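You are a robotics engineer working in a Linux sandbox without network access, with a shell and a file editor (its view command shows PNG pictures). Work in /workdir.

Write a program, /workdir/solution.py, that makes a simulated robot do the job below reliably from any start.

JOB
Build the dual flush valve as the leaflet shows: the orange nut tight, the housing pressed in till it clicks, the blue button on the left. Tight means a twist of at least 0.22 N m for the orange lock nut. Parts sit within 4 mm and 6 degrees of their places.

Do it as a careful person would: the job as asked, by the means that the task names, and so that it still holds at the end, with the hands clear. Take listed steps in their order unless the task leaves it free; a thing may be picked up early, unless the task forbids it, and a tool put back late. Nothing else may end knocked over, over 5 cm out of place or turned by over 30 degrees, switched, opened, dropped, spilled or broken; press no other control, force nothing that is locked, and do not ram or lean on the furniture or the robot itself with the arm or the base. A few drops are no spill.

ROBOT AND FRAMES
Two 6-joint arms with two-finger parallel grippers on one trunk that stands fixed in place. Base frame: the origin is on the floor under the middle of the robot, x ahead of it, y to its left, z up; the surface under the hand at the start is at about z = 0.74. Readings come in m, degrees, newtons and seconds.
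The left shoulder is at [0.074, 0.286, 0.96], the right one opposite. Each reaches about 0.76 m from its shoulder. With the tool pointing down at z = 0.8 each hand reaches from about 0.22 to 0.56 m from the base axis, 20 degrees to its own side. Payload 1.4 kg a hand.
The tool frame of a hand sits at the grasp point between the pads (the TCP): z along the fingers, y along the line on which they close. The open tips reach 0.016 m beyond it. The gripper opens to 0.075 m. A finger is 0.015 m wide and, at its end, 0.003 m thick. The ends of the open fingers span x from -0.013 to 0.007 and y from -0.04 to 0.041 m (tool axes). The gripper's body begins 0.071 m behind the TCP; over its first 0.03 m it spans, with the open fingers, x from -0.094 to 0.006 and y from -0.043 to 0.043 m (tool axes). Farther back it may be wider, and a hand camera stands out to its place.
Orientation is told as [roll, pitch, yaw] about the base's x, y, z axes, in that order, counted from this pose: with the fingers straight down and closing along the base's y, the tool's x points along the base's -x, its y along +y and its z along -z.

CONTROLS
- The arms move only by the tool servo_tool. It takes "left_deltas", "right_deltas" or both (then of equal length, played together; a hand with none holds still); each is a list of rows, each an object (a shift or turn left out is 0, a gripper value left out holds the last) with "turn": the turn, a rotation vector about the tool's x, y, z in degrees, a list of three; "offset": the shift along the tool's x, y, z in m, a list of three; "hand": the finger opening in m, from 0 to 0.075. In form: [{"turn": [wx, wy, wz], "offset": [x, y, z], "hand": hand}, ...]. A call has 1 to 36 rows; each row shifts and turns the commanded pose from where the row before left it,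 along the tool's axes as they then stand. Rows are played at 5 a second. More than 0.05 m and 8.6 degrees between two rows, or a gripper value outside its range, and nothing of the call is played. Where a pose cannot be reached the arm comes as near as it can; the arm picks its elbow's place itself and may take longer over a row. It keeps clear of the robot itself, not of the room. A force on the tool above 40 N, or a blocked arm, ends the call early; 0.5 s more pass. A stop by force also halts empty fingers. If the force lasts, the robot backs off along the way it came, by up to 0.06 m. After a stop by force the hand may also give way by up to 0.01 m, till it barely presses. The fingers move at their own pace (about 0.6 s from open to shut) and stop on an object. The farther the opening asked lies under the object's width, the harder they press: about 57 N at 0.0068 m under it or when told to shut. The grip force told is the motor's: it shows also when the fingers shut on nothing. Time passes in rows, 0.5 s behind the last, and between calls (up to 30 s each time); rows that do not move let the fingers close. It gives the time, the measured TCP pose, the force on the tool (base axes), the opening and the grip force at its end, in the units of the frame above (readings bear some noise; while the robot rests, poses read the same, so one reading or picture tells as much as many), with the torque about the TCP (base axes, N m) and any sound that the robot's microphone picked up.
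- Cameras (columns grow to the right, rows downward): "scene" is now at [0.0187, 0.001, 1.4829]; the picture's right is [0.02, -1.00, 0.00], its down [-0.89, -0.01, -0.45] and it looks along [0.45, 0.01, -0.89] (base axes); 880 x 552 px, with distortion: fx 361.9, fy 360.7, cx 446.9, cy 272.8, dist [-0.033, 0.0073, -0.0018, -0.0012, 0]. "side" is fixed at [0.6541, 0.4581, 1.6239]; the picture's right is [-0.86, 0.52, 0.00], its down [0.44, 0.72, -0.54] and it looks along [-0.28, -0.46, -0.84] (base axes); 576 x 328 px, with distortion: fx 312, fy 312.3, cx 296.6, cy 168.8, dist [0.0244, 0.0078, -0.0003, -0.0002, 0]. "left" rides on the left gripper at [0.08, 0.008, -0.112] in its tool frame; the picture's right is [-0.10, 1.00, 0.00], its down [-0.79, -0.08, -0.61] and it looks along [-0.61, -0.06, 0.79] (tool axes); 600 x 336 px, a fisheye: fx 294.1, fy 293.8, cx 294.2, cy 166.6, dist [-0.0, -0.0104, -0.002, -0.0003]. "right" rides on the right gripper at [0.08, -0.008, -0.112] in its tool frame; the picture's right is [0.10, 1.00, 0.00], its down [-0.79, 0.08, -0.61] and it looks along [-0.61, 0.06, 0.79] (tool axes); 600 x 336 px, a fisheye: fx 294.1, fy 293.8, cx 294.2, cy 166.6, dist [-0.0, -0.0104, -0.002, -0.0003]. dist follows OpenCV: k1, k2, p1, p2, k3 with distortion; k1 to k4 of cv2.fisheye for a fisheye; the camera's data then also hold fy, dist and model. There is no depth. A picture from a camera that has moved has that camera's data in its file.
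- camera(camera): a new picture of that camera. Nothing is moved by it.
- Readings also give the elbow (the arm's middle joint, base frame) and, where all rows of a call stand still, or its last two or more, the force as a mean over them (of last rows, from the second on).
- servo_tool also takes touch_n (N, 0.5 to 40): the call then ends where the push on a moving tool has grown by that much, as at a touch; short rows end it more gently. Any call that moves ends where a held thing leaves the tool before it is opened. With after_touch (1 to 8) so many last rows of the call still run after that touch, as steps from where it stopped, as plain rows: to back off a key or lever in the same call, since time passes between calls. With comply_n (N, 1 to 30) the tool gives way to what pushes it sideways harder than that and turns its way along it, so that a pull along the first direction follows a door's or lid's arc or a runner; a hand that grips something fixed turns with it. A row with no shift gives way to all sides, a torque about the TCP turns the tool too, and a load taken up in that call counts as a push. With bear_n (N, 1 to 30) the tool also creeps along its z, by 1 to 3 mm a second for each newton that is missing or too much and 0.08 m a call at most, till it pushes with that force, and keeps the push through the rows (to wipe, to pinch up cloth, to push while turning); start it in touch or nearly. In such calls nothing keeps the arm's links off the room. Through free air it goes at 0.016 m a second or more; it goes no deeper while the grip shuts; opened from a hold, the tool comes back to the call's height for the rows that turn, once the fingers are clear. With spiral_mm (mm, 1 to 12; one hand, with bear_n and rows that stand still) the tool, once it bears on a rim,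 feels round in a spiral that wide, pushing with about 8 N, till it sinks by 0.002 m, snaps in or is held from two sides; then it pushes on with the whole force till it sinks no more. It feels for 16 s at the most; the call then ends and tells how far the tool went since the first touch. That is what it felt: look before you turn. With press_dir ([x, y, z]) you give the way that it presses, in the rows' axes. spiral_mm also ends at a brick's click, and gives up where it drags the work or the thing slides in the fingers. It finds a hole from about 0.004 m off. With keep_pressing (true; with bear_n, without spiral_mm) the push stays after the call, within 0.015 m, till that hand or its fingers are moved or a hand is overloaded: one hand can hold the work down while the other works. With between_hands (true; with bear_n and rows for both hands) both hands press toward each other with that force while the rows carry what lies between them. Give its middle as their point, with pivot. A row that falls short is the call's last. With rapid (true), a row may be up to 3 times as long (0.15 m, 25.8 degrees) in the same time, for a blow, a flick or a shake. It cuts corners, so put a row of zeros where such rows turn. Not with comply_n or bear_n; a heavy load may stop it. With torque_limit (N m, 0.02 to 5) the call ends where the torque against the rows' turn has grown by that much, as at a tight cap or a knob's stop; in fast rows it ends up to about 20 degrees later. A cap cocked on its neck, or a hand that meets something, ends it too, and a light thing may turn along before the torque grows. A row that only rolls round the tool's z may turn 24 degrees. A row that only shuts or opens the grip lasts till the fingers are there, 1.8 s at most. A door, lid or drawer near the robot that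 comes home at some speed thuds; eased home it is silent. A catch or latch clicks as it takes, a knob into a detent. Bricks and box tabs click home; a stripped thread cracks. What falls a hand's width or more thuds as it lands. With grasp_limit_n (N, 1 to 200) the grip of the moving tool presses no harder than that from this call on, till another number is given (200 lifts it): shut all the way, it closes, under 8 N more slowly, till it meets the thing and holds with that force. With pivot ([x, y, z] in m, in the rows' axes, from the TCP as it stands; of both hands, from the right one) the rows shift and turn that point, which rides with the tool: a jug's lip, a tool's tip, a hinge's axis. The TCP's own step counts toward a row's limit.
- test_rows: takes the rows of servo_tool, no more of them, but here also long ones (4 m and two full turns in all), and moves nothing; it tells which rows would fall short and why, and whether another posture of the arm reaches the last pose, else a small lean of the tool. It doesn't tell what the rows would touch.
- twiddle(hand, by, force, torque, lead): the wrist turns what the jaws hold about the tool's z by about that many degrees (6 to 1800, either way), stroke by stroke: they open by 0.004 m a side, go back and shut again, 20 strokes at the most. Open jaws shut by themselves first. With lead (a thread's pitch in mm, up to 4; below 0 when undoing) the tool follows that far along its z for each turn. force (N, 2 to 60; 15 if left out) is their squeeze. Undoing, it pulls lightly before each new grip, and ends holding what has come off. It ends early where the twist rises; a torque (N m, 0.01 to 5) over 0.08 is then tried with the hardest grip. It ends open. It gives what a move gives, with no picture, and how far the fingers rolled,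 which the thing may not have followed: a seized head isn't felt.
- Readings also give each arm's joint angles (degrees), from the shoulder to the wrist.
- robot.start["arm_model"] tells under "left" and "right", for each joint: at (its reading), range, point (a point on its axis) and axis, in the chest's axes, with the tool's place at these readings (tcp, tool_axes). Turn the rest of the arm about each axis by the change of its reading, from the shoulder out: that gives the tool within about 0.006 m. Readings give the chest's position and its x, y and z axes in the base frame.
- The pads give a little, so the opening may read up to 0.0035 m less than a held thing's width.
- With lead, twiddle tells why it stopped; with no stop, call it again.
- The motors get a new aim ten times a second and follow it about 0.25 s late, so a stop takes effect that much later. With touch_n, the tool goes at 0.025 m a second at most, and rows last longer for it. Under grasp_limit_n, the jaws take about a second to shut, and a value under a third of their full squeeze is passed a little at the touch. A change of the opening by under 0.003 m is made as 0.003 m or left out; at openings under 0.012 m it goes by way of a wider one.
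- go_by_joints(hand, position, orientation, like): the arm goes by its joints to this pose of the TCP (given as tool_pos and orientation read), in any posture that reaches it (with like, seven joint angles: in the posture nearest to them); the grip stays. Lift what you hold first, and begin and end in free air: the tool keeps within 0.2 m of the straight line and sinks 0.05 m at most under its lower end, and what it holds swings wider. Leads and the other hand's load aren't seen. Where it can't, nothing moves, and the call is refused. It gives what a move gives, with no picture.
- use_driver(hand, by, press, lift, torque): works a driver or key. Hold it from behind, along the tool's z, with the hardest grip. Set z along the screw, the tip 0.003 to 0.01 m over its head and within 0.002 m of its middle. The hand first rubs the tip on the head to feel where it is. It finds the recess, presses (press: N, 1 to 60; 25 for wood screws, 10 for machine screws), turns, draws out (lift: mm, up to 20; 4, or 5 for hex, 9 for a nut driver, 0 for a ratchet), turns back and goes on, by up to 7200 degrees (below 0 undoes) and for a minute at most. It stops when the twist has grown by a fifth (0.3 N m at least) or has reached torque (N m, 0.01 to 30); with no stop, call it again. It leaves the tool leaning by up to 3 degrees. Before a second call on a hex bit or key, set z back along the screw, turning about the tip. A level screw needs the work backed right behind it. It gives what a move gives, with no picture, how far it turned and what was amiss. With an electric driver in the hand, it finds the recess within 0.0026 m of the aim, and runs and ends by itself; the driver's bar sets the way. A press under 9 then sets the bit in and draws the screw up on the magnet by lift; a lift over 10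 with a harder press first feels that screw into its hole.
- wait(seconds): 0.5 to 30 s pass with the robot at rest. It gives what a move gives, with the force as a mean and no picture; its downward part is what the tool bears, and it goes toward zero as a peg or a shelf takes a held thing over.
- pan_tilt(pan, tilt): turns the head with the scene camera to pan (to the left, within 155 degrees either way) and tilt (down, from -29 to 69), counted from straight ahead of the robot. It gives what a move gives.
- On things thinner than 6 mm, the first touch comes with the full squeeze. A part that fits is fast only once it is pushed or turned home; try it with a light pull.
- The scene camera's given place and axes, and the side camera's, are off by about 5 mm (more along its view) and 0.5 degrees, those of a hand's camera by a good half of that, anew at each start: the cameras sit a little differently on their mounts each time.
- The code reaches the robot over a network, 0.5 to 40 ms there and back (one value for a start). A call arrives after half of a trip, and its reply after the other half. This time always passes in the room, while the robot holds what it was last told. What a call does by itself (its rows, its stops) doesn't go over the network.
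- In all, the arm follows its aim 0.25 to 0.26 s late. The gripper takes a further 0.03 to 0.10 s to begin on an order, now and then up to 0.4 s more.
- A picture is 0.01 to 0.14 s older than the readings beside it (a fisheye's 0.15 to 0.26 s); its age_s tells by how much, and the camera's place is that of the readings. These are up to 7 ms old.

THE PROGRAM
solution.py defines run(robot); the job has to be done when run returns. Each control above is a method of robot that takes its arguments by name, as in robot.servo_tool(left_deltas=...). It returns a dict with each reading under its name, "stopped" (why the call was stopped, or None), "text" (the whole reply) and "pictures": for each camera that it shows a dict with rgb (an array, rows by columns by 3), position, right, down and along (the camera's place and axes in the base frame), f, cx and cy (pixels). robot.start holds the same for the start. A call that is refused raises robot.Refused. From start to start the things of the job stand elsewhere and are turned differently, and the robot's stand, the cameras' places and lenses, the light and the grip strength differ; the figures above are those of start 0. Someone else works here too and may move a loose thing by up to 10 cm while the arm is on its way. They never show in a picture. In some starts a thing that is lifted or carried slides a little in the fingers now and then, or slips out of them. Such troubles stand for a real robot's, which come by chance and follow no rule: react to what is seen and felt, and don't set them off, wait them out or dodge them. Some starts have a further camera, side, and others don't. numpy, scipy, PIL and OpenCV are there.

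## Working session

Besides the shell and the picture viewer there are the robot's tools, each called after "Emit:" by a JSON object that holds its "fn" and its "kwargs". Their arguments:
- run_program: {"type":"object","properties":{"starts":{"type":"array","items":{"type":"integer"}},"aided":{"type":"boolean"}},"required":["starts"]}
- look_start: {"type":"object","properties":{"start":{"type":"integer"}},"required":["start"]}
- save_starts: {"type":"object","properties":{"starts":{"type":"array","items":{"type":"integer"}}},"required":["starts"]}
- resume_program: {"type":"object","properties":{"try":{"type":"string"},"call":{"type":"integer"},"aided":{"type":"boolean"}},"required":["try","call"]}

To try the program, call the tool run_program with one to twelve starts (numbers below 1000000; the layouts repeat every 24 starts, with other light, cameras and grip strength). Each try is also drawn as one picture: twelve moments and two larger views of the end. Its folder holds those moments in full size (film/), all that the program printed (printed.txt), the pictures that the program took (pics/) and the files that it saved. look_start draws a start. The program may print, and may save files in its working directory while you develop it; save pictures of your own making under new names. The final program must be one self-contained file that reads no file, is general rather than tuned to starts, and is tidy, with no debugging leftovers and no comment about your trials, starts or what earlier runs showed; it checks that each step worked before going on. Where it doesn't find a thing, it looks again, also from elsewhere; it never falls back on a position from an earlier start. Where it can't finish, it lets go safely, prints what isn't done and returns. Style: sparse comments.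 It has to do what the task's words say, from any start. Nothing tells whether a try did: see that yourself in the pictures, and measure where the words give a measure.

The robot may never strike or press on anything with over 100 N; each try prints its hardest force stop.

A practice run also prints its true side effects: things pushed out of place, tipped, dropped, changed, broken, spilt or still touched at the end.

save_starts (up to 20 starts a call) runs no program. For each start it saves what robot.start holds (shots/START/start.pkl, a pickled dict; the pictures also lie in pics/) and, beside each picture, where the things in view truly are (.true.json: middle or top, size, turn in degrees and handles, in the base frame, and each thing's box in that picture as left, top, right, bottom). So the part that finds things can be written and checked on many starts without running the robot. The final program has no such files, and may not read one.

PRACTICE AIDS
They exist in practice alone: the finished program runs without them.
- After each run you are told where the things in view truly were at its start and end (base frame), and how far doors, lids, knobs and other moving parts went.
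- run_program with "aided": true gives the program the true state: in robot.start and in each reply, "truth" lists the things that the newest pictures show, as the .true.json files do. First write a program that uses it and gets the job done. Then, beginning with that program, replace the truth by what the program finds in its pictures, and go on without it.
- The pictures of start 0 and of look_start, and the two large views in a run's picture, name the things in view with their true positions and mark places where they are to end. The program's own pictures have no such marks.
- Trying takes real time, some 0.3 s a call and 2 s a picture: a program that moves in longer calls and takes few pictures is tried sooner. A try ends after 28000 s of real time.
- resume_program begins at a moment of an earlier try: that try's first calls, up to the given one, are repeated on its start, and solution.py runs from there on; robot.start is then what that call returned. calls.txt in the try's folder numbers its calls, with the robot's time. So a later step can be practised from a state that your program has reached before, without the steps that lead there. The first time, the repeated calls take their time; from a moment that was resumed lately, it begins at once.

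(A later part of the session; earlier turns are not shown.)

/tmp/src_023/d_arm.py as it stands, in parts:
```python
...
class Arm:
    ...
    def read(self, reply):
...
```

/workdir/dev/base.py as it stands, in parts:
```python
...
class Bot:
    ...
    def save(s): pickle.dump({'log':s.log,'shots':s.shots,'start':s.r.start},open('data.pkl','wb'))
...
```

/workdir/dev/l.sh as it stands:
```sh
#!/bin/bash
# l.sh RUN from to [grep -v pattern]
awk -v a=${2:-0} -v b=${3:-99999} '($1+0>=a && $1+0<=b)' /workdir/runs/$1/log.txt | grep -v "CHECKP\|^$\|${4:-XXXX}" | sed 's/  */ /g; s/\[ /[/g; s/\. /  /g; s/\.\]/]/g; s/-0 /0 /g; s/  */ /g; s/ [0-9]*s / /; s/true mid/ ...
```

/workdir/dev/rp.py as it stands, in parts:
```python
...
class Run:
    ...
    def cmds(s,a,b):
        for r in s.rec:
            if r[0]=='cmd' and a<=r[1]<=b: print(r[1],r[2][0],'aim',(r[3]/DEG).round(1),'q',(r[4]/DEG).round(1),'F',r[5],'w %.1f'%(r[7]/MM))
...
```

```bash
cd /workdir && W=160 dev/l.sh 023_start56 925 1066 'fit |glide' | head -60; echo; W=160 dev/l.sh 023_start58 1380 1465 'fit ' | head -70
```

```text
 925 settle 2 0.3 [0 -0.3 0 0.1 0.1 -0.2]
 927 fit l B397/0.70 O11/0.85 r B410/0.76 O34/0.71 z 3.5 zp 1.4
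 927 bridge with housing 464/0.54/0.52 [-2.6 0.7 141.2 0.1 -0.1 0 ] T [-2 1 156] tilt 0 yaw -90.0 err [-0.6 -0.3 -1.3]
 927 left leg 115/0.40/0.38 [0 45 19 -0.1 0.2 60 ] T [-1 46 87] tilt 1 yaw -28.0 err [0.8 -0.8 0 ]
 927 right leg 57/0.43/0.43 [0 -45 19 0 -0.1 30 ] T [-1 -44 87] tilt 1 yaw -60.0 err [1 -1.1 0 ]
 928 g [-1.4 -0.7 0.1 -0.2 0.1 0.1] [-1.4 -0.7 141.3 0.1 0.2 0.1] F [-4.7 -5.6 -0.6]
 929 settle 1 0.6 [-0.3 -0.6 0.2 -0.3 -0.1 0.2]
 931 fit l B398/0.71 O11/0.86 r B409/0.79 O33/0.76 z 2.1 zp 1.1
 931 bridge with housing 456/0.57/0.54 [-0.9 0 141 -0.1 0.1 0.3] T [-1 0 156] tilt 0 yaw -90.0 err [0.1 0 -1.5]
 931 left leg 115/0.56/0.54 [0 45 19 -0.1 0 60 ] T [0 45 87] tilt 0 yaw -28.0 err [-0.2 0 0 ]
 931 right leg 58/0.49/0.49 [0 -45 19 -0.1 -0.1 30 ] T [0 -45 87] tilt 0 yaw -60.0 err [-0.1 -0.2 0 ]
 931 RELEASE bridge with housing
 931 LET_GO bridge with housing 0.0494
 932 fingers right 77.2 -> 75.1 0.1
 933 g [-1.4 -2.6 -2.8 -0.6 0.3 0 ] F [-7.3 -9.7 -3.8]
 935 RECONSIDER bridge with housing 0.53 False
 935 fit l B399/0.70 O11/0.85 r B291/0.81 O0/0.00 z 1.0 zp 1.1
 935 bridge with housing 601/0.53/0.53 [-0.1 0.3 140.8 0 -0.1 0.2] T [0 1 156] tilt 0 yaw -90.0 err [-0.1 -0.7 -1.8]
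 935 DONE bridge with housing [-0.1 0.3 140.6 0 -0.1 0.2] off 0.3 T [0 1 156] tilt 0 yaw -90.0 err [-0.1 -0.7 -2 ] cpu 143 real 3329
 935 INSTALL blue button 
 935 REPAIR 
 935 FETCH blue button
 935 PICK blue button left [[0.53 0.06 0.8 ] az -60 t 20] 0.0230
 938 fit l B346/0.70 O64/0.61 z 2.5 zp 0.2
 938 blue button 100/0.67/0.67 [124 -21.5 0 0 0 29.8] T [123 -21 24] tilt 0 yaw 120.0 err [1 -0.5 -0.1]
 939 g [-5.9 3.4 -7.5 0.8 0.9 0.3] F [-11.1 6.6 -0.4]
 940 RECONSIDER blue button 0.03 False
 940 fit l B305/0.70 O81/0.71 z 0.8 zp 0.0
 940 MISSING blue button
 940 LOSE blue button
 940 TROUBLE it is not where it was
 940 RECOVER blue button 
 941 g [-1 -0.1 -17.5 0.6 1.3 -0.1] F [9.9 -4.5 0 ]
 941 INSTALL blue button 
 941 SURVEY
 943 fit l B117/0.83 O270/0.57 z 1.8 zp 0.0
 945 fit l B178/0.87 O158/0.60 z 1.3 zp 0.0
 947 fit l B358/0.72 O277/0.65 z 0.8 zp 0.0
 949 fit l B205/0.77 O276/0.61 z 1.9 zp 0.0
 951 fit l B407/0.72 O258/0.66 z 0.7 zp 0.0
 953 fit l B379/0.72 O249/0.59 z 1.2 zp 0.0
 955 fit l B204/0.76 O174/0.62 z 1.2 zp 0.0
 957 fit l B126/0.86 O274/0.58 z 1.2 zp 0.0
 959 fit l B87/0.83 O277/0.69 z 1.0 zp 0.0
 961 fit l B236/0.80 O280/0.58 z 1.6 zp 0.0
 964 fit r B214/0.81 O270/0.64 z 1.0 zp 0.0
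 966 fit r B449/0.75 O133/0.60 z 0.7 zp 0.0
 968 fit r B462/0.77 O263/0.57 z 0.8 zp 0.0
 970 fit r B474/0.80 O277/0.63 z 0.8 zp 0.0
 972 fit r B494/0.75 O4/0.51 z 0.9 zp 0.0
 974 fit r B322/0.81 O248/0.59 z 1.3 zp 0.0
 976 fit r B414/0.80 O175/0.65 z 0.5 zp 0.0
 978 fit r B323/0.81 O284/0.66 z 1.0 zp 0.0
 980 fit r B401/0.78 O282/0.63 z 1.7 zp 0.0
 982 fit r B186/0.82 O265/0.62 z 1.4 zp 0.0
 983 search blue button 1 0.07 [121 -21 -2] 1s
 983 search blue button 3 0.00 None 1s
 983 red seal [0.7 0.2 30.8 -3.2 -0.8 -60 ] T [0 0 38] tilt 0 yaw 111.0 err [0.3 0.1 0.2]
 983 overflow tube [-0.2 0.1 45.8 0.1 0 -30 ] T [0 1 86] tilt 0 yaw 77.0 err [-0.1 -1 -0.2]
 983 green float [-0.2 -0.1 51.5 -0.5 0 -15 ] T [0 1 62] tilt 0 yaw 75.0 err [-0.3 -1.1 -0.5]

1380 green button 102/0.64/0.64 [29 -191 0.1 0 0 33.3] T [28 -190 24] tilt 0 yaw -146.0 err [1 -1 -0]
1381 g [0.7 -0.1 2.8 -0.2 0 0.1] F [7.8 -6.3 -1.1]
1382 green button 106/0.56/0.56 [29 -191.1 0.2 0 0 32.9] T [28 -190 24] tilt 0 yaw -146.0 err [1 -1.1 0.1]
1383 g [-0.7 0.7 -0.6 0.2 0.1 -0.1] F [-0.3 1 2.6]
1384 green button 108/0.57/0.57 [29.3 -191.2 0.2 0 0 33.7] T [28 -190 24] tilt 0 yaw -146.0 err [1.3 -1.2 0.1]
1394 settle 10 2.4 [0.9 0.1 -2.4 -1.4 0.8 -0.4]
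1395 fingers left 0.0 -> 22.4 20.8
1396 g [-0.8 0.2 -3.7 0.1 0.1 0 ] [29.2 -190.5 81.5 0.1 -0.1 33.7] F [-6.5 7.1 -1.9]
1397 RECONSIDER green button 0.46 False
1397 green button 73/0.63/0.39 [28.2 -189.8 83.8 1.1 -0.4 33.8] T [29 -190 107] tilt 1 yaw -147.0 err [-0.3 0 0.7]
1397 INSERT green button
1397 PRESENT green button
1397 TROUBLE it cannot be set in as it is held
1397 RECOVER green button 
1397 SET_ASIDE green button
1398 g [0.1 -1.5 1.6 -0.2 -0.2 -0.1] [28.5 -191.5 95.4 0.9 -0.1 33.6] F [-4.1 3.8 0.7]
1401 RECONSIDER green button 0.43 False
1401 green button 74/0.59/0.43 [-135.6 -36.9 29.4 1.1 -1.3 -0.2] T [-135 -38 52] tilt 1 yaw 180.0 err [-0.2 0.6 1.3]
1402 g [-2.7 0.6 -3.2 0.3 0.4 0 ] [-133.2 -40.6 1.8 0.4 -0.3 0.2] F [-0.2 -1.6 3 ]
1403 settle 1 0.2 [-0.4 -0.1 0.4 -0.1 -0.1 0.1]
1403 DRIVE green button -0.0020 
1404 g [-0.2 -0.7 -0.3 -0.2 0 -0.2] [-130.8 -42 1.6 0 0.2 0.1] F [-0.8 -1.3 3.3] push 0
1405 g [-0.5 -0.4 2.5 -0.2 0.1 -0.2] [-131 -41.7 0.6 0.1 0.2 0.1] F [-2.4 0.3 4.2] push 0
1406 LET_GO green button 0.0800
1407 fingers left 41.0 -> 41.6 0.1
1408 g [0.1 0.6 0.7 0 0.1 0 ] F [0.5 -0.3 -3.6]
1408 INSTALL green button 
1408 REPAIR 
1408 INSPECT bridge with housing
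1413 bridge with housing 517/0.57/0.56 [0.4 0.1 140.6 0 0 180 ] T [0 0 156] tilt 0 yaw 90.0 err [0.4 0.1 -1.9]
1413 FETCH green button
1413 PICK green button left [[0.33 0.04 0.8 ] az -90 t 30] 0.0230
1416 g [0 -0.4 0.7 0.1 0.2 0 ] F [0.3 1.3 2.6]
1417 RECONSIDER green button 0.00 False
1417 MISSING green button
1417 LOSE green button
1417 TROUBLE it is not where it was
1417 RECOVER green button 
1418 g [-1.9 0 -2 0.1 0.4 0.1] F [1.4 0.5 -3.7]
1418 INSTALL green button 
1418 SURVEY
1461 search green button 1 0.08 [-116 37 -1] 1s
1461 search green button 3 0.48 [-122 20 48] 1s
1461 red seal [0.5 -0.2 30.8 0.2 0 15 ] T [0 0 38] tilt 0 yaw 2.0 err [0.5 -0.2 0.2]
1461 overflow tube [0.2 -0.2 45.8 0.2 0.3 -30 ] T [0 1 86] tilt 0 yaw 70.0 err [0.4 -0.9 -0.2]
1461 green float [-0.8 -0.4 51.5 -0.4 0 -45 ] T [0 0 62] tilt 0 yaw -147.0 err [-0.9 -0.4 -0.5]
1461 blue float [0 0.4 71.5 -0.1 -0.3 -45 ] T [0 0 87] tilt 0 yaw 32.0 err [0 0.3 -0.5]
1461 cage [0.1 -0.7 35.5 0.3 -0.1 -60 ] T [0 -1 77] tilt 0 yaw 148.0 err [0.4 0.2 -0.5]
1461 orange nut [0.2 -0.4 24.2 0 0.1 -60 ] T [0 0 33] tilt 0 yaw -22.0 err [0.2 -0.4 0.7]
1461 left leg [0 45 19 0 -0.1 15 ] T [0 45 87] tilt 0 yaw -79.0 err [0 -0.1 0 ]
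1461 right leg [0 -45 19 -0.2 -0.1 45 ] T [0 -45 87] tilt 0 yaw -47.0 err [-0.3 -0.1 0 ]
1461 bridge with housing [0.4 0.1 140.6 0 0 180 ] T [0 0 156] tilt 0 yaw 90.0 err [0.4 0.1 -1.9]
1461 blue button [0.5 14 130 0.2 -0.3 89.8] T [1 14 154] tilt 0 yaw -90.0 err [-0.5 -0.1 -0.1]
1461 green button [-122 19.7 48 0.2 1.6 88.1] T [-122 20 24] tilt 180 yaw 171.0 err [0.1 0.4 0.1]
1461 REPAIR 
1461 INSPECT bridge with housing
1465 bridge with housing 518/0.59/0.57 [0.7 0.1 140.6 0.1 0 180 ] T [0 0 156] tilt 0 yaw 90.0 err [0.7 0.1 -1.9]
1465 FETCH green button
1465 LOSE green button
1465 TROUBLE there is no way to grip it
1465 RECOVER green button 
1465 INSTALL green button 
1465 SURVEY
```

```bash
cd /workdir && W=160 dev/l.sh 023_start56 983 984 'fit |glide' | tail -4; ls runs/023_start56/pics | grep -v json | awk -F_ '{print}' | head -0; python - <<'EOF'
exec(open('/workdir/dev/rp.py').read())
R=Run('023_start56')
R.cmds(935,941)
ims=[]
for n in (938,940):
    ims.append(cv2.resize(np.array(Image.open(R.files[n][:-5]+'.png').convert('RGB')),None,fx=1.5,fy=1.5)[::-1,::-1])
R=Run('023_start58')
for n in (1401,1415,1417):
    if n in R.files: ims.append(cv2.resize(np.array(Image.open(R.files[n][:-5]+'.png').convert('RGB')),None,fx=1.5,fy=1.5)[::-1,::-1])
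print(len(ims)); ims+= [ims[0]*0]*(6-len(ims))
Image.fromarray(np.vstack([np.hstack(ims[i:i+2]) for i in (0,2,4)])).save('/tmp/a.png')
R.cmds(1404,1418)
EOF
```

```text
 983 bridge with housing [-0.1 0.3 140.6 0 -0.1 0.2] T [0 1 156] tilt 0 yaw -90.0 err [-0.1 -0.7 -2 ]
 983 blue button None
 983 green button [84.4 -98.7 0 0 0 48.8] T [84 -97 24] tilt 0 yaw 47.0 err [0.4 -1.7 -0.1]
 983 SURVEY
936 r aim [-23.1 -37.6 128.7  43.1  73.6 -16.3] q [-22.3 -36.9 127.4  45.1  74.9 -16. ] F [2.3 0.9 3.8] w 75.1
937 l aim [ 26.7  66.5  25.   73.9  81.5 -32.1] q [ 26.5  65.6  24.   74.6  80.9 -32.6] F [0.6 0.5 2.3] w 36.0
939 l aim [ 26.7  63.8  45.   57.5  81.7 -32.1] q [ 26.5  62.2  47.1  57.1  81.7 -32.3] F [-11.1   6.6  -0.4] w 36.0
941 l aim [ 26.7  65.3  26.3  76.   81.7 -32.1] q [ 26.5  66.1  27.5  74.5  81.6 -32.5] F [ 9.9 -4.5  0. ] w 36.0
4
1404 l aim [ 36.6  26.5 121.7  12.5  64.  -49.6] q [ 37.   25.5 121.5  12.9  64.6 -49.2] F [-0.8 -1.3  3.3] w 22.4
1405 l aim [ 36.6  27.1 122.1  11.7  64.2 -49.5] q [ 36.9  25.7 121.4  12.8  64.5 -49.3] F [-2.4  0.3  4.2] w 22.4
1406 l aim [ 36.9  25.7 121.4  12.8  64.5 -49.3] q [ 37.   25.5 121.6  12.8  64.5 -49.2] F [-0.7 -0.8  0.7] w 22.4
1407 l aim [ 36.9  25.7 121.4  12.8  64.5 -49.3] q [ 37.1  25.5 121.6  12.7  64.5 -49.2] F [0.1 0.5 0.6] w 41.6
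1408 l aim [ 36.9  14.  113.1  31.3  64.5 -49.4] q [ 36.9  15.3 113.9  30.8  64.4 -49.3] F [ 0.5 -0.3 -3.6] w 41.6
1409 l aim [-20.9 -35.9 128.5  44.6  77.1 -15.2] q [-20.7 -35.4 127.4  44.1  76.5 -15.8] F [ 3.3 -0.7  3.1] w 41.6
1410 l aim [ 24.1   6.   97.6  43.2  78.9 -18.7] q [ 23.8   5.3  98.4  43.7  78.4 -18.2] F [-5.8  3.5 -3.5] w 74.9
1411 r aim [ 35.    5.1 101.4  30.2  71.8 -21.8] q [ 34.8   4.5 102.1  31.5  72.6 -21.3] F [-4.8 -3.7 -2.1] w 74.9
1414 r aim [-20.5 -36.2 128.7  44.8  76.8 -17.2] q [-20.3 -36.  128.1  43.8  76.6 -17.6] F [ 3.  -0.6  3.4] w 74.9
1415 l aim [ 38.3  14.2 108.8  39.1  65.9 -49.4] q [ 38.   13.5 108.6  39.7  66.8 -49.2] F [-1.9  2.2  1.6] w 36.0
1416 l aim [ 38.4  17.4 114.2  30.2  65.8 -48.4] q [ 38.   16.7 113.3  31.2  66.5 -48.9] F [0.3 1.3 2.6] w 36.0
1418 l aim [ 38.2  10.8 101.9  47.2  65.8 -48.4] q [ 38.   11.8 103.1  46.4  66.4 -48.7] F [ 1.4  0.5 -3.7] w 36.0
```

View /tmp/a.png

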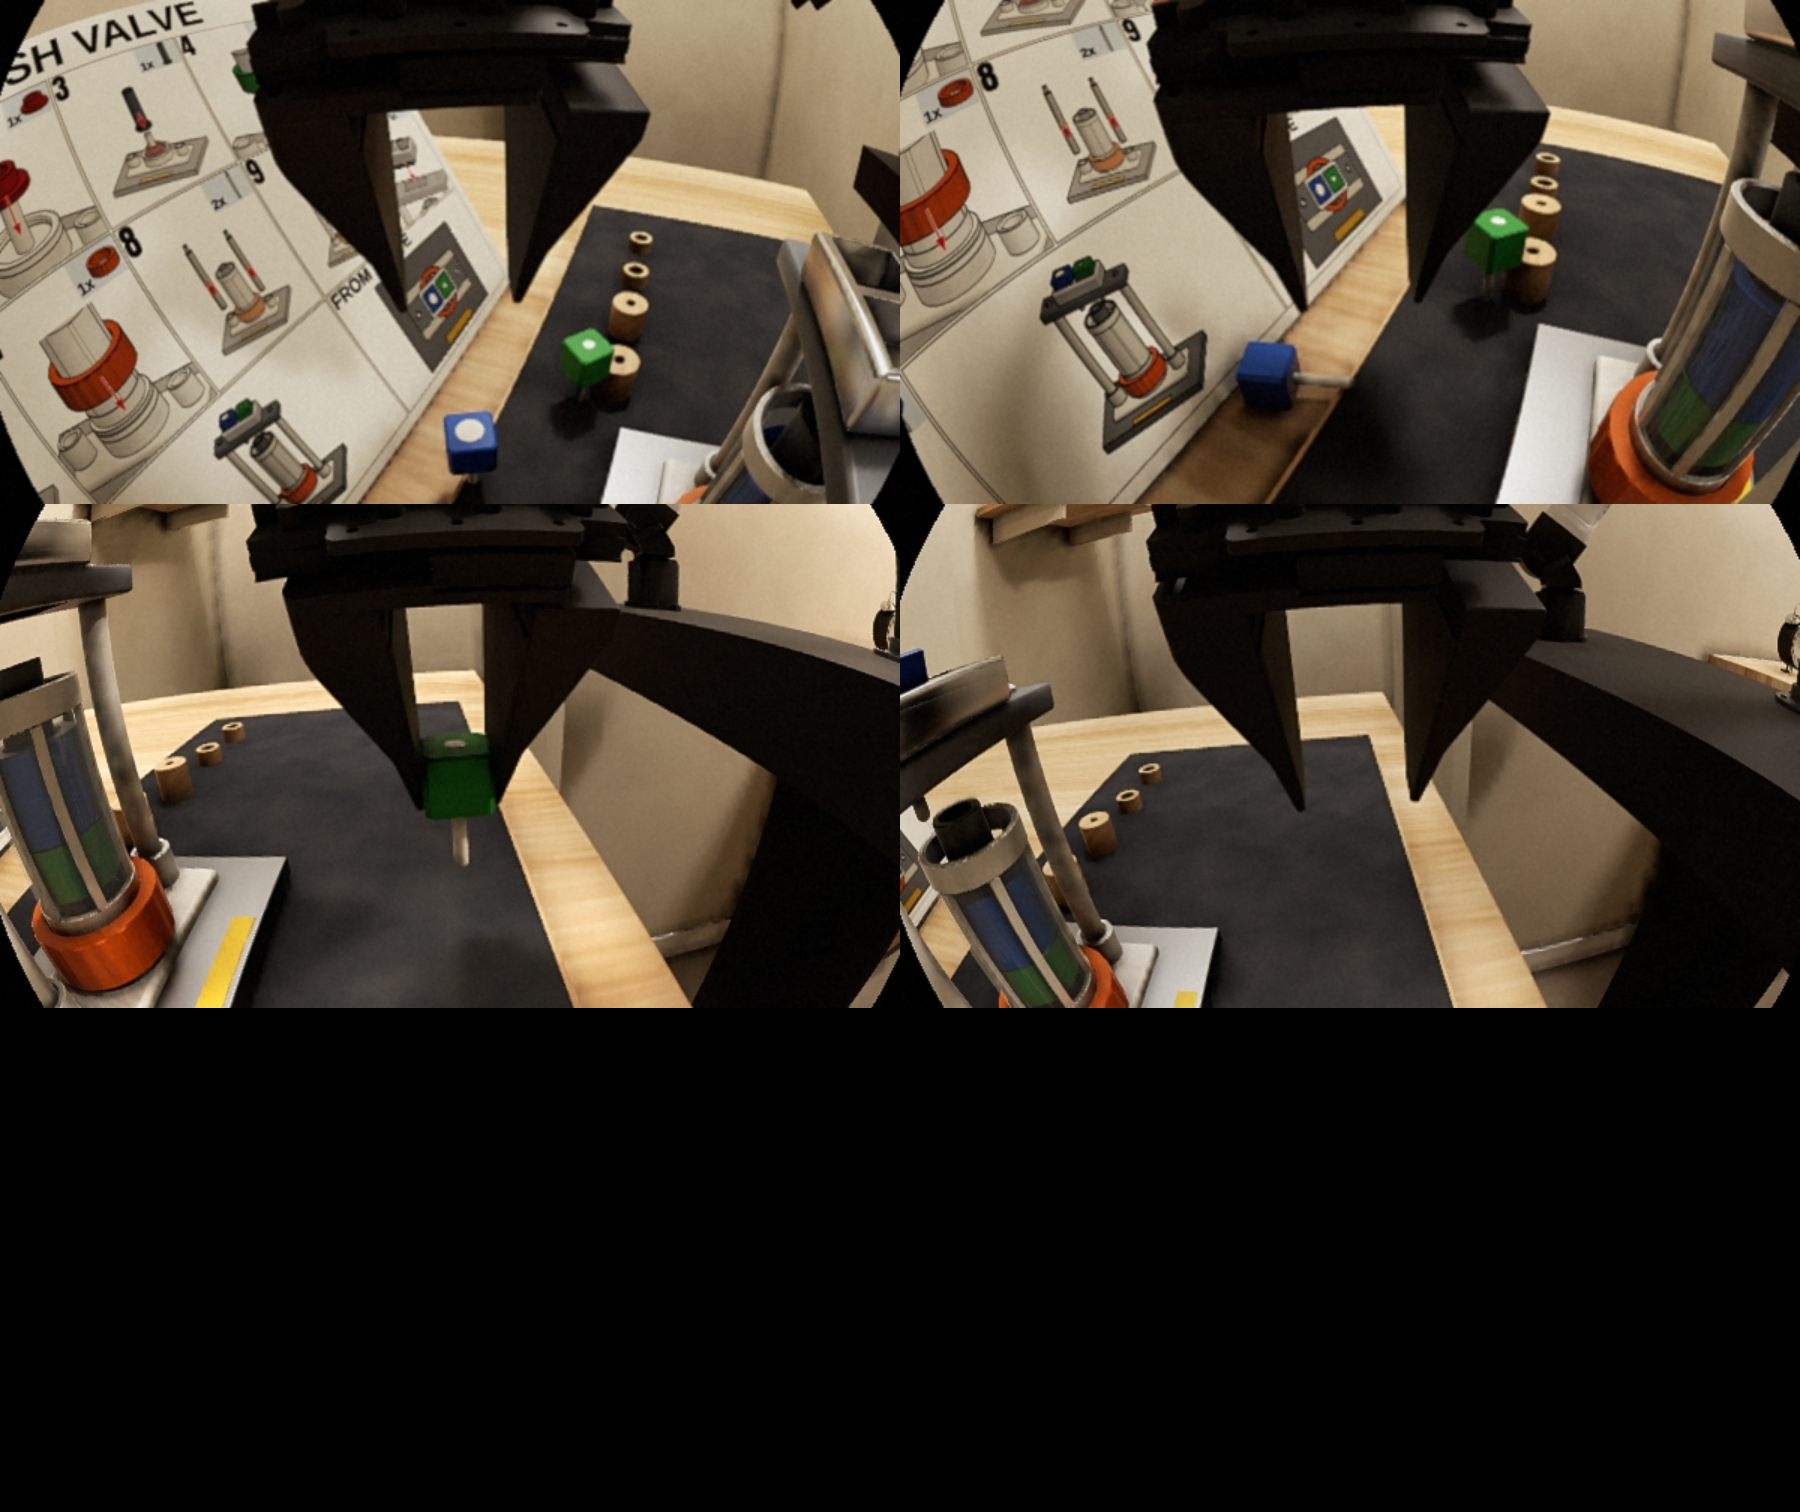

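```bash
cd /workdir && W=150 dev/l.sh 023_start61 872 1185 'fit \|seal\|tube\|float\|cage\|nut\|leg\|blue b\|green b\|bridge\|RECONS\|REPAIR\|INSTALL\|RECOVER' | head -90
```

```text
 873 fingers left 50.0 -> 50.2 0.1
 874 g [-1 0.5 1.5 -0.2 -0.3 0.1] F [-7.4 5.4 -3.5]
 876 FETCH button housing
 876 PICK button housing right [[0.22 -0.16 0.77] az -13 t -13] 0.0600
 879 button housing 238/0.38/0.28 [-184.7 -194.5 -6.5 -22.2 3 166.3] T [-187 -193 5] tilt 27 yaw -104.0 err [-2.4 -0.8 -0.4]
 880 g [-1.4 -1.1 -1.3 -0.4 0.3 0 ] F [-0.1 0.9 2 ]
 881 button housing 238/0.45/0.32 [-182.3 -194.5 -6.1 -25.4 3.6 166.3] T [-187 -193 5] tilt 27 yaw -104.0 err [-0.7 -0.8 -0.2]
 882 g [0.6 -0.8 -0.9 0 -0.1 -0.2] F [0.7 -0.9 2.8]
 883 button housing 238/0.51/0.49 [-181.7 -194.8 -3.2 -28.4 6.7 166.3] T [-187 -193 5] tilt 27 yaw -104.0 err [-0.7 -0.3 2.3]
 885 settle 2 0.7 [-0.6 -0.1 -0.5 0.7 1.7 0.7]
 886 fingers right 0.0 -> 59.6 49.7
 887 REPLY stopped in row 9 (right hand): the held thing left the tool; the commanded pose is now the measured one stopped in row 9 (right hand): the 
 888 RESET right
 888 TROUBLE the right arm was held up: stopped in row 9 (right hand): the held thing left the tool; the commanded pose is now the measured one
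 888 LOSE button housing
 889 fingers right 14.0 -> 14.1 0.0
 890 g [0 -0.8 -0.6 0.1 -0.1 -0.1] F [-0.6 -1 -3.7]
 890 SURVEY
 933 search button housing 1 0.20 [18 61 6] 10s
 933 search button housing 3 0.32 [-32 28 30] 56s
 933 button housing [-31 27.3 30.4 -57.3 0.1 176.2] T [-195 -199 5] tilt 41 yaw -98.0 err [151.9 226.3 25.3]
 937 FETCH button housing
 937 PICK button housing right [[0.35 0.06 0.79] az 175 t -30] 0.0600
 940 button housing 228/0.61/0.61 [-30.8 27 29.9 -57.3 -0.1 176.4] T [-195 -199 5] tilt 41 yaw -98.0 err [152.2 226 25.4]
 941 g [0.7 0 0.7 -0.1 -0.3 -0.1] F [-2.4 -0.6 2.6]
 942 button housing 226/0.58/0.52 [-29.6 27 29.4 -57.1 -0.1 176.3] T [-195 -199 5] tilt 41 yaw -98.0 err [153.4 226 25.4]
 943 g [0.2 1 1.1 0 -0.2 0.1] F [-3.4 -6.8 2 ]
 944 button housing 224/0.56/0.46 [-28.2 27.1 28.5 -56.7 0 176.1] T [-195 -199 5] tilt 41 yaw -98.0 err [154.8 226.1 25.3]
 954 settle 10 1.2 [-0.5 0.7 -0.2 0.3 -2.9 0.2]
 955 fingers right 0.0 -> 0.0 35.1
 955 TROUBLE the fingers missed it
 956 fingers right 14.0 -> 14.1 0.1
 957 g [-0.2 -1 -7.6 -1 0.4 -0.1] F [0.5 -0.1 -4.1]
 963 FETCH button housing
 963 PICK button housing right [[0.36 0.06 0.79] az 175 t -31] 0.0600
 966 button housing 228/0.58/0.58 [-30.3 28.4 29.9 -57.2 0.1 176 ] T [-195 -199 5] tilt 41 yaw -98.0 err [152.6 227.4 25.5]
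 967 g [0.2 0.6 0.3 0.5 0.2 -0.1] F [1.1 2 2 ]
 968 button housing 226/0.55/0.55 [-31.7 28.6 30.7 -57.3 0.1 175.8] T [-195 -199 5] tilt 41 yaw -98.0 err [151.2 227.6 25.5]
 969 g [0.6 0 1.6 0.5 0 0.1] F [0 -0.2 2.2]
 970 button housing 226/0.50/0.50 [-32.6 28.5 31.9 -57 -0.3 176 ] T [-195 -199 5] tilt 41 yaw -98.0 err [150.3 227.4 25.7]
 973 settle 3 1.0 [0 -1.1 1 -0.7 1.7 -0.8]
 974 fingers right 0.0 -> 0.0 38.5
 974 TROUBLE the fingers missed it
 975 fingers right 14.0 -> 14.1 0.1
 976 g [1.1 -1.8 -2.5 -0.5 0 -0.2] F [-0.8 -0.6 -2.9]
 982 FETCH button housing
 982 PICK button housing left [[0.35 0.06 0.78] az 1 t 58] 0.0600
 985 g [-5.7 3.8 -1.6 0.2 0.7 0.2] F [-0.7 -0.4 3.9]
 986 MISSING button housing
 986 LOSE button housing
 986 TROUBLE it is not where it was
 987 g [-2.4 2.8 -1.6 1.1 0.8 -0.2] F [0.3 0.4 -5.2]
 987 SURVEY
1029 search button housing 1 0.18 [14 61 7] 13s
1029 search button housing 3 0.42 [179 215 9] 56s
1029 button housing [180 214.3 9.3 8.1 56.2 85 ] T [-195 -199 5] tilt 41 yaw -98.0 err [376.7 425.2 2.7]
1033 FETCH button housing
1033 LOSE button housing
1033 TROUBLE there is no way to grip it
1033 SURVEY
1076 search button housing 1 0.16 [25 -44 5] 11s
1076 search button housing 3 0.37 [172 219 20] 53s
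1076 button housing [173.8 217.7 20 1.4 57.2 -176 ] T [-195 -199 5] tilt 41 yaw -98.0 err [369 428.8 14.2]
1080 FETCH button housing
1080 LOSE button housing
1080 TROUBLE there is no way to grip it
1080 SURVEY
1123 search button housing 1 0.24 [-26 62 10] 13s
1123 search button housing 3 0.32 [-32 29 31] 52s
1123 button housing [-30.8 28.8 30.6 -57.3 0 -179.3] T [-195 -199 5] tilt 41 yaw -98.0 err [152.1 227.8 25.8]
1127 FETCH button housing
1127 PICK button housing right [[0.35 0.06 0.79] az 175 t -29] 0.0600
1131 button housing 229/0.60/0.60 [-30.3 29 30.2 -57.2 -0.1 -179.2] T [-195 -199 5] tilt 41 yaw -98.0 err [152.6 228 25.8]
1132 g [0.8 3.1 3.9 0.5 -0.3 0.2] F [-0.5 0.4 2.5]
1133 button housing 226/0.60/0.53 [-28.9 28.7 29.7 -57.1 0 -179.4] T [-195 -199 5] tilt 41 yaw -98.0 err [154 227.7 25.7]
1134 g [0.7 1.4 1.6 0.4 -0.2 0.2] F [-0.5 0.5 2.9]
1135 button housing 224/0.57/0.46 [-27.9 28.9 28.9 -56.6 -0.3 -179.1] T [-195 -199 5] tilt 41 yaw -98.0 err [155.1 227.9 25.7]
1145 settle 10 1.6 [0.2 -0.3 -0.6 -0.5 -4 1 ]
1146 fingers right 0.0 -> 0.0 34.1
1146 TROUBLE the fingers missed it
1147 fingers right 14.0 -> 14.1 0.1
1153 FETCH button housing
1153 PICK button housing right [[0.36 0.06 0.79] az 176 t -31] 0.0600
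1157 button housing 228/0.59/0.59 [-30.3 29.3 30.2 -57.2 -0.1 -179.3] T [-195 -199 5] tilt 41 yaw -98.0 err [152.6 228.3 25.8]
1158 g [-0.9 -3 0 -0.1 0.2 -0.2] F [0.2 -1.8 2.6]
1159 button housing 226/0.60/0.60 [-31.6 29 31 -57.3 0 -179.5] T [-195 -199 5] tilt 41 yaw -98.0 err [151.3 228 25.8]
1160 g [1.7 -0.8 -1.2 0.1 0.1 -0.2] F [0.1 0.3 2.3]
1161 button housing 226/0.57/0.57 [-32.5 28.5 32 -57.1 0.2 179.8] T [-195 -199 5] tilt 41 yaw -98.0 err [150.4 227.6 26 ]
1171 settle 10 1.4 [-0.5 0.5 0.4 0.1 3.5 -0.2]
1172 fingers right 0.0 -> 0.0 33.3
```

```bash
cd /workdir && cat src/f_find.py && sed -n 60,130p src/c_shapes.py
```

```text
# ---------------------------------------------------------------- finding loose parts

TILE = 40 * MM
TILES = [np.array([x, y, 0]) * TILE for x in np.arange(-6, 5) + 0.25 for y in np.arange(-13, 14)]
SPOTS = np.array([(x, y, 0) for x in np.arange(-4.5, 5) for y in np.arange(-4.5, 5)]) * TILE / 10
BOARD_MIDDLE, BOARD_HALF = np.array([MAT_X, 0]) * MM, np.array([0.150, 0.390])


def ground(points):
    """The height of table, board or outlet plate under these points, in the board's frame."""
    on_board, on_plate = (np.abs(points[..., :2] - BOARD_MIDDLE) < BOARD_HALF), np.abs(points[..., :2]) < (0.055, 0.075)
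    return np.where(on_board.all(-1), STRIP[2] * MM * on_plate.all(-1), TABLE_Z - BOARD_Z)


def resting(shape, turn, spots):
    """The spots raised so that the shape, turned so, stands on the ground there."""
    skin = shape.skin @ turn.T
    skin = skin[skin[:, 2] < skin[:, 2].min() + 10 * MM]
    return spots + UP * ((ground(spots[:, None] + skin) - skin[:, 2]).max(1) - spots[:, 2])[:, None]


def tints(picture):
    """Masks of the colours that parts have, judged against the mat."""
    mat = np.array([(x, y, 0) for x in np.arange(-0.14, 0.11, 0.02) for y in np.arange(-0.36, 0.37, 0.02)])
    pixels = picture.project(apply(inv(picture.camera), mat))
    seen = picture.colours(pixels)[picture.shows(pixels, picture.clear)]
    level = np.percentile(seen, 40, axis=0) + 1 if len(seen) > 20 else np.array([46.0, 42.0, 38.0])
    rgb = picture.rgb * (level.mean() / level) + 6
    r, g, b = np.moveaxis(rgb, 2, 0)
    grey = rgb.min(2) > 0.74 * rgb.max(2)
    return {"red": (r > 2.2 * g) & (r > 2.2 * b), "orange": (r > 1.4 * g) & (r > 2.3 * b) & (g > 1.3 * b),
            "green": (g > 1.3 * r) & (g > 1.3 * b), "blue": (b > 1.5 * r) & (b > 1.25 * g),
            "grey": grey, "pale": grey & (g > 1.7 * level.mean())}


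def edge_maps(picture):
    """For eight directions, how much more of an edge than usual runs near each pixel."""
    dx, dy = (cv2.Sobel(picture.rgb, cv2.CV_32F, *order) / 8 for order in ((1, 0), (0, 1)))
    floor, whole = 2.5 + 0.03 * picture.rgb.mean(2), np.sqrt((dx ** 2 + dy ** 2).sum(2))
    v, u = np.indices(whole.shape, np.float32)
    maps = []
    for c, s in zip(np.cos(np.arange(8) * np.pi / 8).tolist(), np.sin(np.arange(8) * np.pi / 8).tolist()):
        size = np.linalg.norm(c * dx + s * dy, axis=2)
        beside = np.maximum(*(cv2.remap(size, u + k * c, v + k * s, cv2.INTER_LINEAR) for k in (-1, 1)))
        edge = np.maximum(size - floor, 0) / (size + floor) * (size >= beside) * (size > 0.9 * whole)
        edge = cv2.GaussianBlur(cv2.dilate(np.sqrt(edge), np.ones((3, 3), np.uint8)), (0, 0), 0.8)
        maps.append((edge - 0.7 * cv2.blur(edge, (25, 25)) - 0.1) * picture.inner)
    return np.array(maps, np.float16)


def prepare(picture):
    """Marks what the picture shows beside its own gripper, and in which colours."""
    v, u = np.mgrid[1:picture.free.shape[0]:3, 1:picture.free.shape[1]:3]
    far = apply(picture.mount, picture.rays(np.c_[u.ravel(), v.ravel()]))
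    hidden = gripper_solid(round(picture.width / MM)).hides(picture.mount[:3, 3], far, 2 * MM).reshape(u.shape)
    picture.clear = picture.free * (1 - cv2.resize(hidden.astype(np.uint8), picture.free.shape[::-1]))
    picture.tints = {name: cv2.dilate(mask.astype(np.uint8), np.ones((2, 2), np.uint8)) * picture.clear
                     for name, mask in tints(picture).items()}
    return picture


def mask_board(picture):
    """Leaves out the board's own edges, which could pass for a part's."""
    corners = np.array([(1, 1), (-1, 1), (-1, -1), (1, -1), (1, 1)]) * BOARD_HALF + BOARD_MIDDLE
    rim = np.vstack([np.linspace(a, b, 1500) for a, b in zip(corners, corners[1:])])
    points = np.vstack([np.c_[rim, np.full(len(rim), z)] for z in np.linspace(TABLE_Z - BOARD_Z, 0, 4)])
    marks = np.zeros_like(picture.clear)
    marks[pixel_index(picture, picture.project(apply(inv(picture.camera), points)))] = 1
    picture.inner = picture.clear * (1 - cv2.dilate(marks, np.ones((7, 7), np.uint8)))
    picture.edges = edge_maps(picture)
    return picture


@lru_cache(None)
def template(shape, direction):
    """Some of the shape's edge points, and as many a little farther along, as seen from that direction."""
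    eye = shape.middle + 0.35 * unit(np.array(direction, float))
    rows = shape.outline(eye)
    rows = rows[~shape.hides(eye, rows[:, :3], -0.25 * MM)]
    rows = rows[np.linspace(0, len(rows) - 1, min(len(rows), 80)).astype(int)]
    return np.vstack([rows[:, :3], rows[:, :3] + 1e-4 * rows[:, 3:6], shape.core]), len(rows)


def pixel_index(picture, pixels):
    height, width = picture.free.shape
    return np.clip(pixels[..., 1] + 0.5, 0, height - 1).astype(int), np.clip(pixels[..., 0] + 0.5, 0, width - 1).astype(int)


def tint_share(part, pictures, place):
    """The share of the part's material that has its colour, if it stands at this place."""
    hits = seen = 0
    for picture in pictures:
        index = pixel_index(picture, picture.project(apply(inv(picture.camera) @ place, part.shape.core)))
        hits, seen = hits + picture.tints[part.tint][index].sum(), seen + picture.clear[index].sum()
    return hits / (seen + 1)


def trust(fit, part):
    """How well edges and colour show the part where the fit has laid it."""
    hits = seen = 1
    for term in fit.terms:
        if term.thing is part:
            pixels, keep = term.in_view(part.shape.core, fit.x)
            mask = term.picture.tints["grey" if part.tint == "pale" else part.tint]
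            hits, seen = hits + mask[pixel_index(term.picture, pixels[keep])].sum(), seen + keep.sum()
    return fit.backing(part) * (0.3 + 0.7 * hits / seen) * min(fit.count(part) / 30, 1)


def views_of(pictures, point, most=5):
    """The pictures that show this point from nearest."""
    views = []
    for picture in pictures:
        seen = apply(inv(picture.camera), point)
        if np.linalg.norm(seen) < 0.55 and picture.shows(picture.project(seen), picture.clear):
            views.append((np.linalg.norm(seen), len(views), picture))
    return [view[2] for view in sorted(views)[:most]]


def attitudes(part, tile, rests):
    """The ways in which the part may lie on this tile."""
    beyond = np.abs(tile[:2] - BOARD_MIDDLE) - BOARD_HALF
    edge = np.eye(3)[beyond.argmax()] * np.sign(tile[beyond.argmax()])
    leans = [0, 11, 22] if abs(beyond.max()) < 0.6 * TILE + 15 * MM else [0]
    for rest in map(rot, np.radians(rests)):
        if part.symmetry == ROUND and abs(rest[2, 2]) > 0.99:
            yaws = [0]
        else:
            period = 2 * np.pi / (part.symmetry if abs(rest[2, 2]) > 0.99 else 1)
            yaws = np.linspace(0, period, int(period * part.shape.radius / (7 * MM)) + 1, endpoint=False)
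        for yaw, lean in product(yaws, leans):
            yield rot(np.cross(UP, edge) * lean * DEG) @ rot(UP * yaw) @ rest


def scan(part, tile, turn, views):
    """The spot on a tile at which the part, turned so, matches best."""
    spots = resting(part.shape, turn, tile + SPOTS - turn @ part.shape.middle)
    base, score = pose(spots.mean(0), turn), 0
    for picture in views:
        seen = inv(picture.camera) @ base
        points, n = template(part.shape, tuple(np.rint(5 * unit(inv(seen)[:3, 3] - part.shape.middle))))
        pixels = picture.project(apply(seen, points))
        along = pixels[n:2 * n] - pixels[:n]
        bins = np.rint(np.arctan2(along[:, 0], -along[:, 1]) * 8 / np.pi).astype(int) % 8
        middles = picture.project(apply(inv(picture.camera), np.vstack([base[:3, 3], spots]) + turn @ part.shape.middle))
        shifts = (middles[1:] - middles[0])[:, None]
        score += picture.edges[(bins, *pixel_index(picture, pixels[:n] + shifts))].mean(1, dtype=float)
        index = pixel_index(picture, pixels[2 * n:] + shifts)
        score += 0.3 * (picture.tints[part.tint][index] - 0.8 * picture.clear[index]).mean(1)
    return score.max() / (len(views) + 1), pose(spots[score.argmax()], turn)


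def refine(part, place, pictures, known, grounded=True):
    """The pose near place that fits best, and how convincing it is."""
    def seen(i, at):
        return lambda x: inv(views[i].camera @ pose(x[6 + 3 * i:][:3])) @ at(x)

    def here(x):
        return nudge(place, x[:6])

    views = views_of(pictures, apply(place, part.shape.middle))
    if not views:
        return 0.0, place
    terms = [Term(picture, part.shape, seen(i, here), [(s, seen(i, lambda x, t=t: t), MM) for s, t in known],
                  picture.inner, thing=part) for i, picture in enumerate(views)]
    sizes = spread(place @ pose(part.shape.middle), (3, 3, 3, 5, 5, 5), place[:3, 3])
    fit = Fit(terms, block_diag(sizes, np.eye(3 * len(views)) * 0.8 * MM), 50)
    found = here(fit.x)
    afloat = grounded * abs(resting(part.shape, found[:3, :3], found[None, :3, 3])[0, 2] - found[2, 3])
    weight = fit.count(part) / (fit.count(part) + 40) / (1 + (afloat / (12 * MM)) ** 2)
    return fit.backing(part) * tint_share(part, views, found) * weight, found


def overlaps(shape, place, known):
    core = apply(place, shape.core)
    return any((other.distance(apply(inv(at), core)) < 0).mean() > 0.15 for other, at in known)


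def search(part, pictures, known, rests, tiles=TILES):
    """The part's most convincing place in the board's frame; known lists the shapes and places of other things."""
    guesses = []
    for tile in tiles:
        views = views_of(pictures, tile + 10 * MM * UP, 4)
        column = (tile + 1.5 * SPOTS)[:, None] + np.outer(np.linspace(-6, 22, 5) * MM, UP)
        votes = [p.tints[part.tint][pixel_index(p, p.project(apply(inv(p.camera), column)))] for p in views]
        if views and (np.mean(votes, axis=0) > 0.6).sum() > 5:
            guesses += [scan(part, tile, turn, views) for turn in attitudes(part, tile, rests)]
    tried, results = [], [(0.0, None)]
    for _, place in sorted(guesses, key=lambda guess: -guess[0])[:200]:
        ends = apply(place, part.shape.middle + np.outer([-1, 1], part.shape.middle * UP))
        if all(np.abs(ends - other).max() > 9 * MM for other in tried) and not overlaps(part.shape, place, known):
            tried.append(ends)
            results.append(refine(part, place, pictures, known))
            if len(tried) == 6:
                break
    return max(results, key=lambda result: result[0])
    s.circle(25, 35.5).circle(19, 35.5).wall(25, 19, 35.5).tube(25, 17.2, 35.5, 19).tube(19, 17.2, 28)
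    s.wall(6, 31.5, 67).circle(4.2, 70).tube(6, 20, 68.5)
    for at in ((0, SOCKET_Y), (0, -SOCKET_Y)):
        s.circle(10, 34.8, at).circle(6.2, 33.8, at, BRIGHT).wall(10, 19, 34.8, at).tube(10, 17.2, 34.8, 7.2, at)
    return s


def board_shape():
    s = Shape().rect(*MAT_HALF, 0, (MAT_X, 0), BRIGHT, 8).box(150, 390, -9, 0, (MAT_X, 0))
    for at in PEGS:
        s.circle(13, 25.6, at).circle(2.9, 25.6, at, BRIGHT).wall(13, 2, 25.6, at).tube(13, 0, 25.6, 2.9, at)
    for at in HOLDERS:
        s.circle(11.1, 13.7, at).wall(11.1, 1, 13.7, at).tube(11.1, 0, 13.7, 6.2, at)
    return s


def sleeve(shape, outer, z0, z1, bore):
    return shape.circle(outer, z0).circle(outer, z1).wall(outer, z0, z1).tube(outer, z0, z1, bore)


def seal_shape():
    s = sleeve(Shape(), 17.8, 0, 4.1, 6.5).filled_ring(15, 2).filled_ring(9.5, 12)
    return s.circle(12, 14.8).wall(12, 4.1, 14.8).tube(12, 0, 14.8, 6.5).circle(6.5, 14.8).circle(6.5, 0)


def tube_shape():
    s = sleeve(Shape(), 14, 0, 5.7, 6.5).filled_ring(8, 10, 40, 70)
    return s.circle(10, 80).wall(10, 5.7, 80).tube(10, 0, 80, 6.5).circle(6.5, 80).circle(6.5, 0)


def float_shape(height):
    s = sleeve(Shape(), 17.5, 0, height, 11.3).filled_ring(14.5, 3, height - 3)
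    return s.circle(11.3, height - 0.3).circle(11.3, 0.3)


def cage_shape():
    s = sleeve(sleeve(Shape(), 24.7, 0, 4, 18.5), 21.5, 73, 82, 18.5).filled_ring(21, 2, 78)
    return s.circle(18.5, 82).circle(18.5, 0).wall(21.5, 8, 73).tube(21.5, 4, 73, 18.5)


def nut_shape():
    s = sleeve(Shape(), 28.7, 0, 19, 25.3).filled_ring(26.5, 5, 16)
    return s.tube(28.7, 15, 19, 22).circle(22, 19).circle(25.3, 0)


def leg_shape():
    s = Shape().wall(6, 1, 125.3).circle(6, 125.3).circle(6, 0).tube(6, 0, 125.3).filled([0], [0], range(20, 125, 8))
    return s.wall(3.5, 125.3, 135).circle(3, 136).tube(3.2, 125.3, 136)


def bridge_shape():
    s = Shape().rounded(16, 56, 0, 11, 2).filled((-12, 12), range(-50, 51, 10), [6]).filled([0], (-32, 32), [6])
    for z in (0, 11):
        s.rect(9.3, 21.4, z, hint=BRIGHT).circle(3.9, z, (0, SOCKET_Y), BRIGHT).circle(3.9, z, (0, -SOCKET_Y), BRIGHT)
    return s.box(15.4, 55.4, 0.2, 10.8)


def housing_shape(s, z):
    """Adds the housing to a shape, with its foot at this height."""
    floor, rim = z + 12, z + 23.3
    s.rounded(17, 30, z + 8, z + 24, 2.2).rounded(9, 21, z + 0.3, floor, 1.8).box(8.4, 20.4, z + 0.9, z + 8.7)
    s.box(16.3, 29.3, z + 8.7, floor - 0.1).box(16.3, 2.1, floor, rim).filled((-14, 14), range(-28, 29, 7), [rim + 0.2])
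    for k in (-1, 1):
        s.box(2.1, 29.3, floor, rim, (14.2 * k, 0)).box(16.3, 1.55, floor, rim, (0, 27.75 * k))
        s.rect(12.05, 12.05, z + 24, (0, POCKET_Y * k), step=2).circle(3.1, floor, (0, POCKET_Y * k), BRIGHT)
    return s


def button_shape(dot):
    s = Shape().rounded(11.5, 11.5, 26, 48, 2.1).box(10.9, 10.9, 26.6, 47.8).filled((-9, 9), (-9, 9), (28, 37, 46))
    return s.circle(dot, 48, hint=-BRIGHT).wall(2.5, 1, 26).tube(2.5, 0, 26)
```

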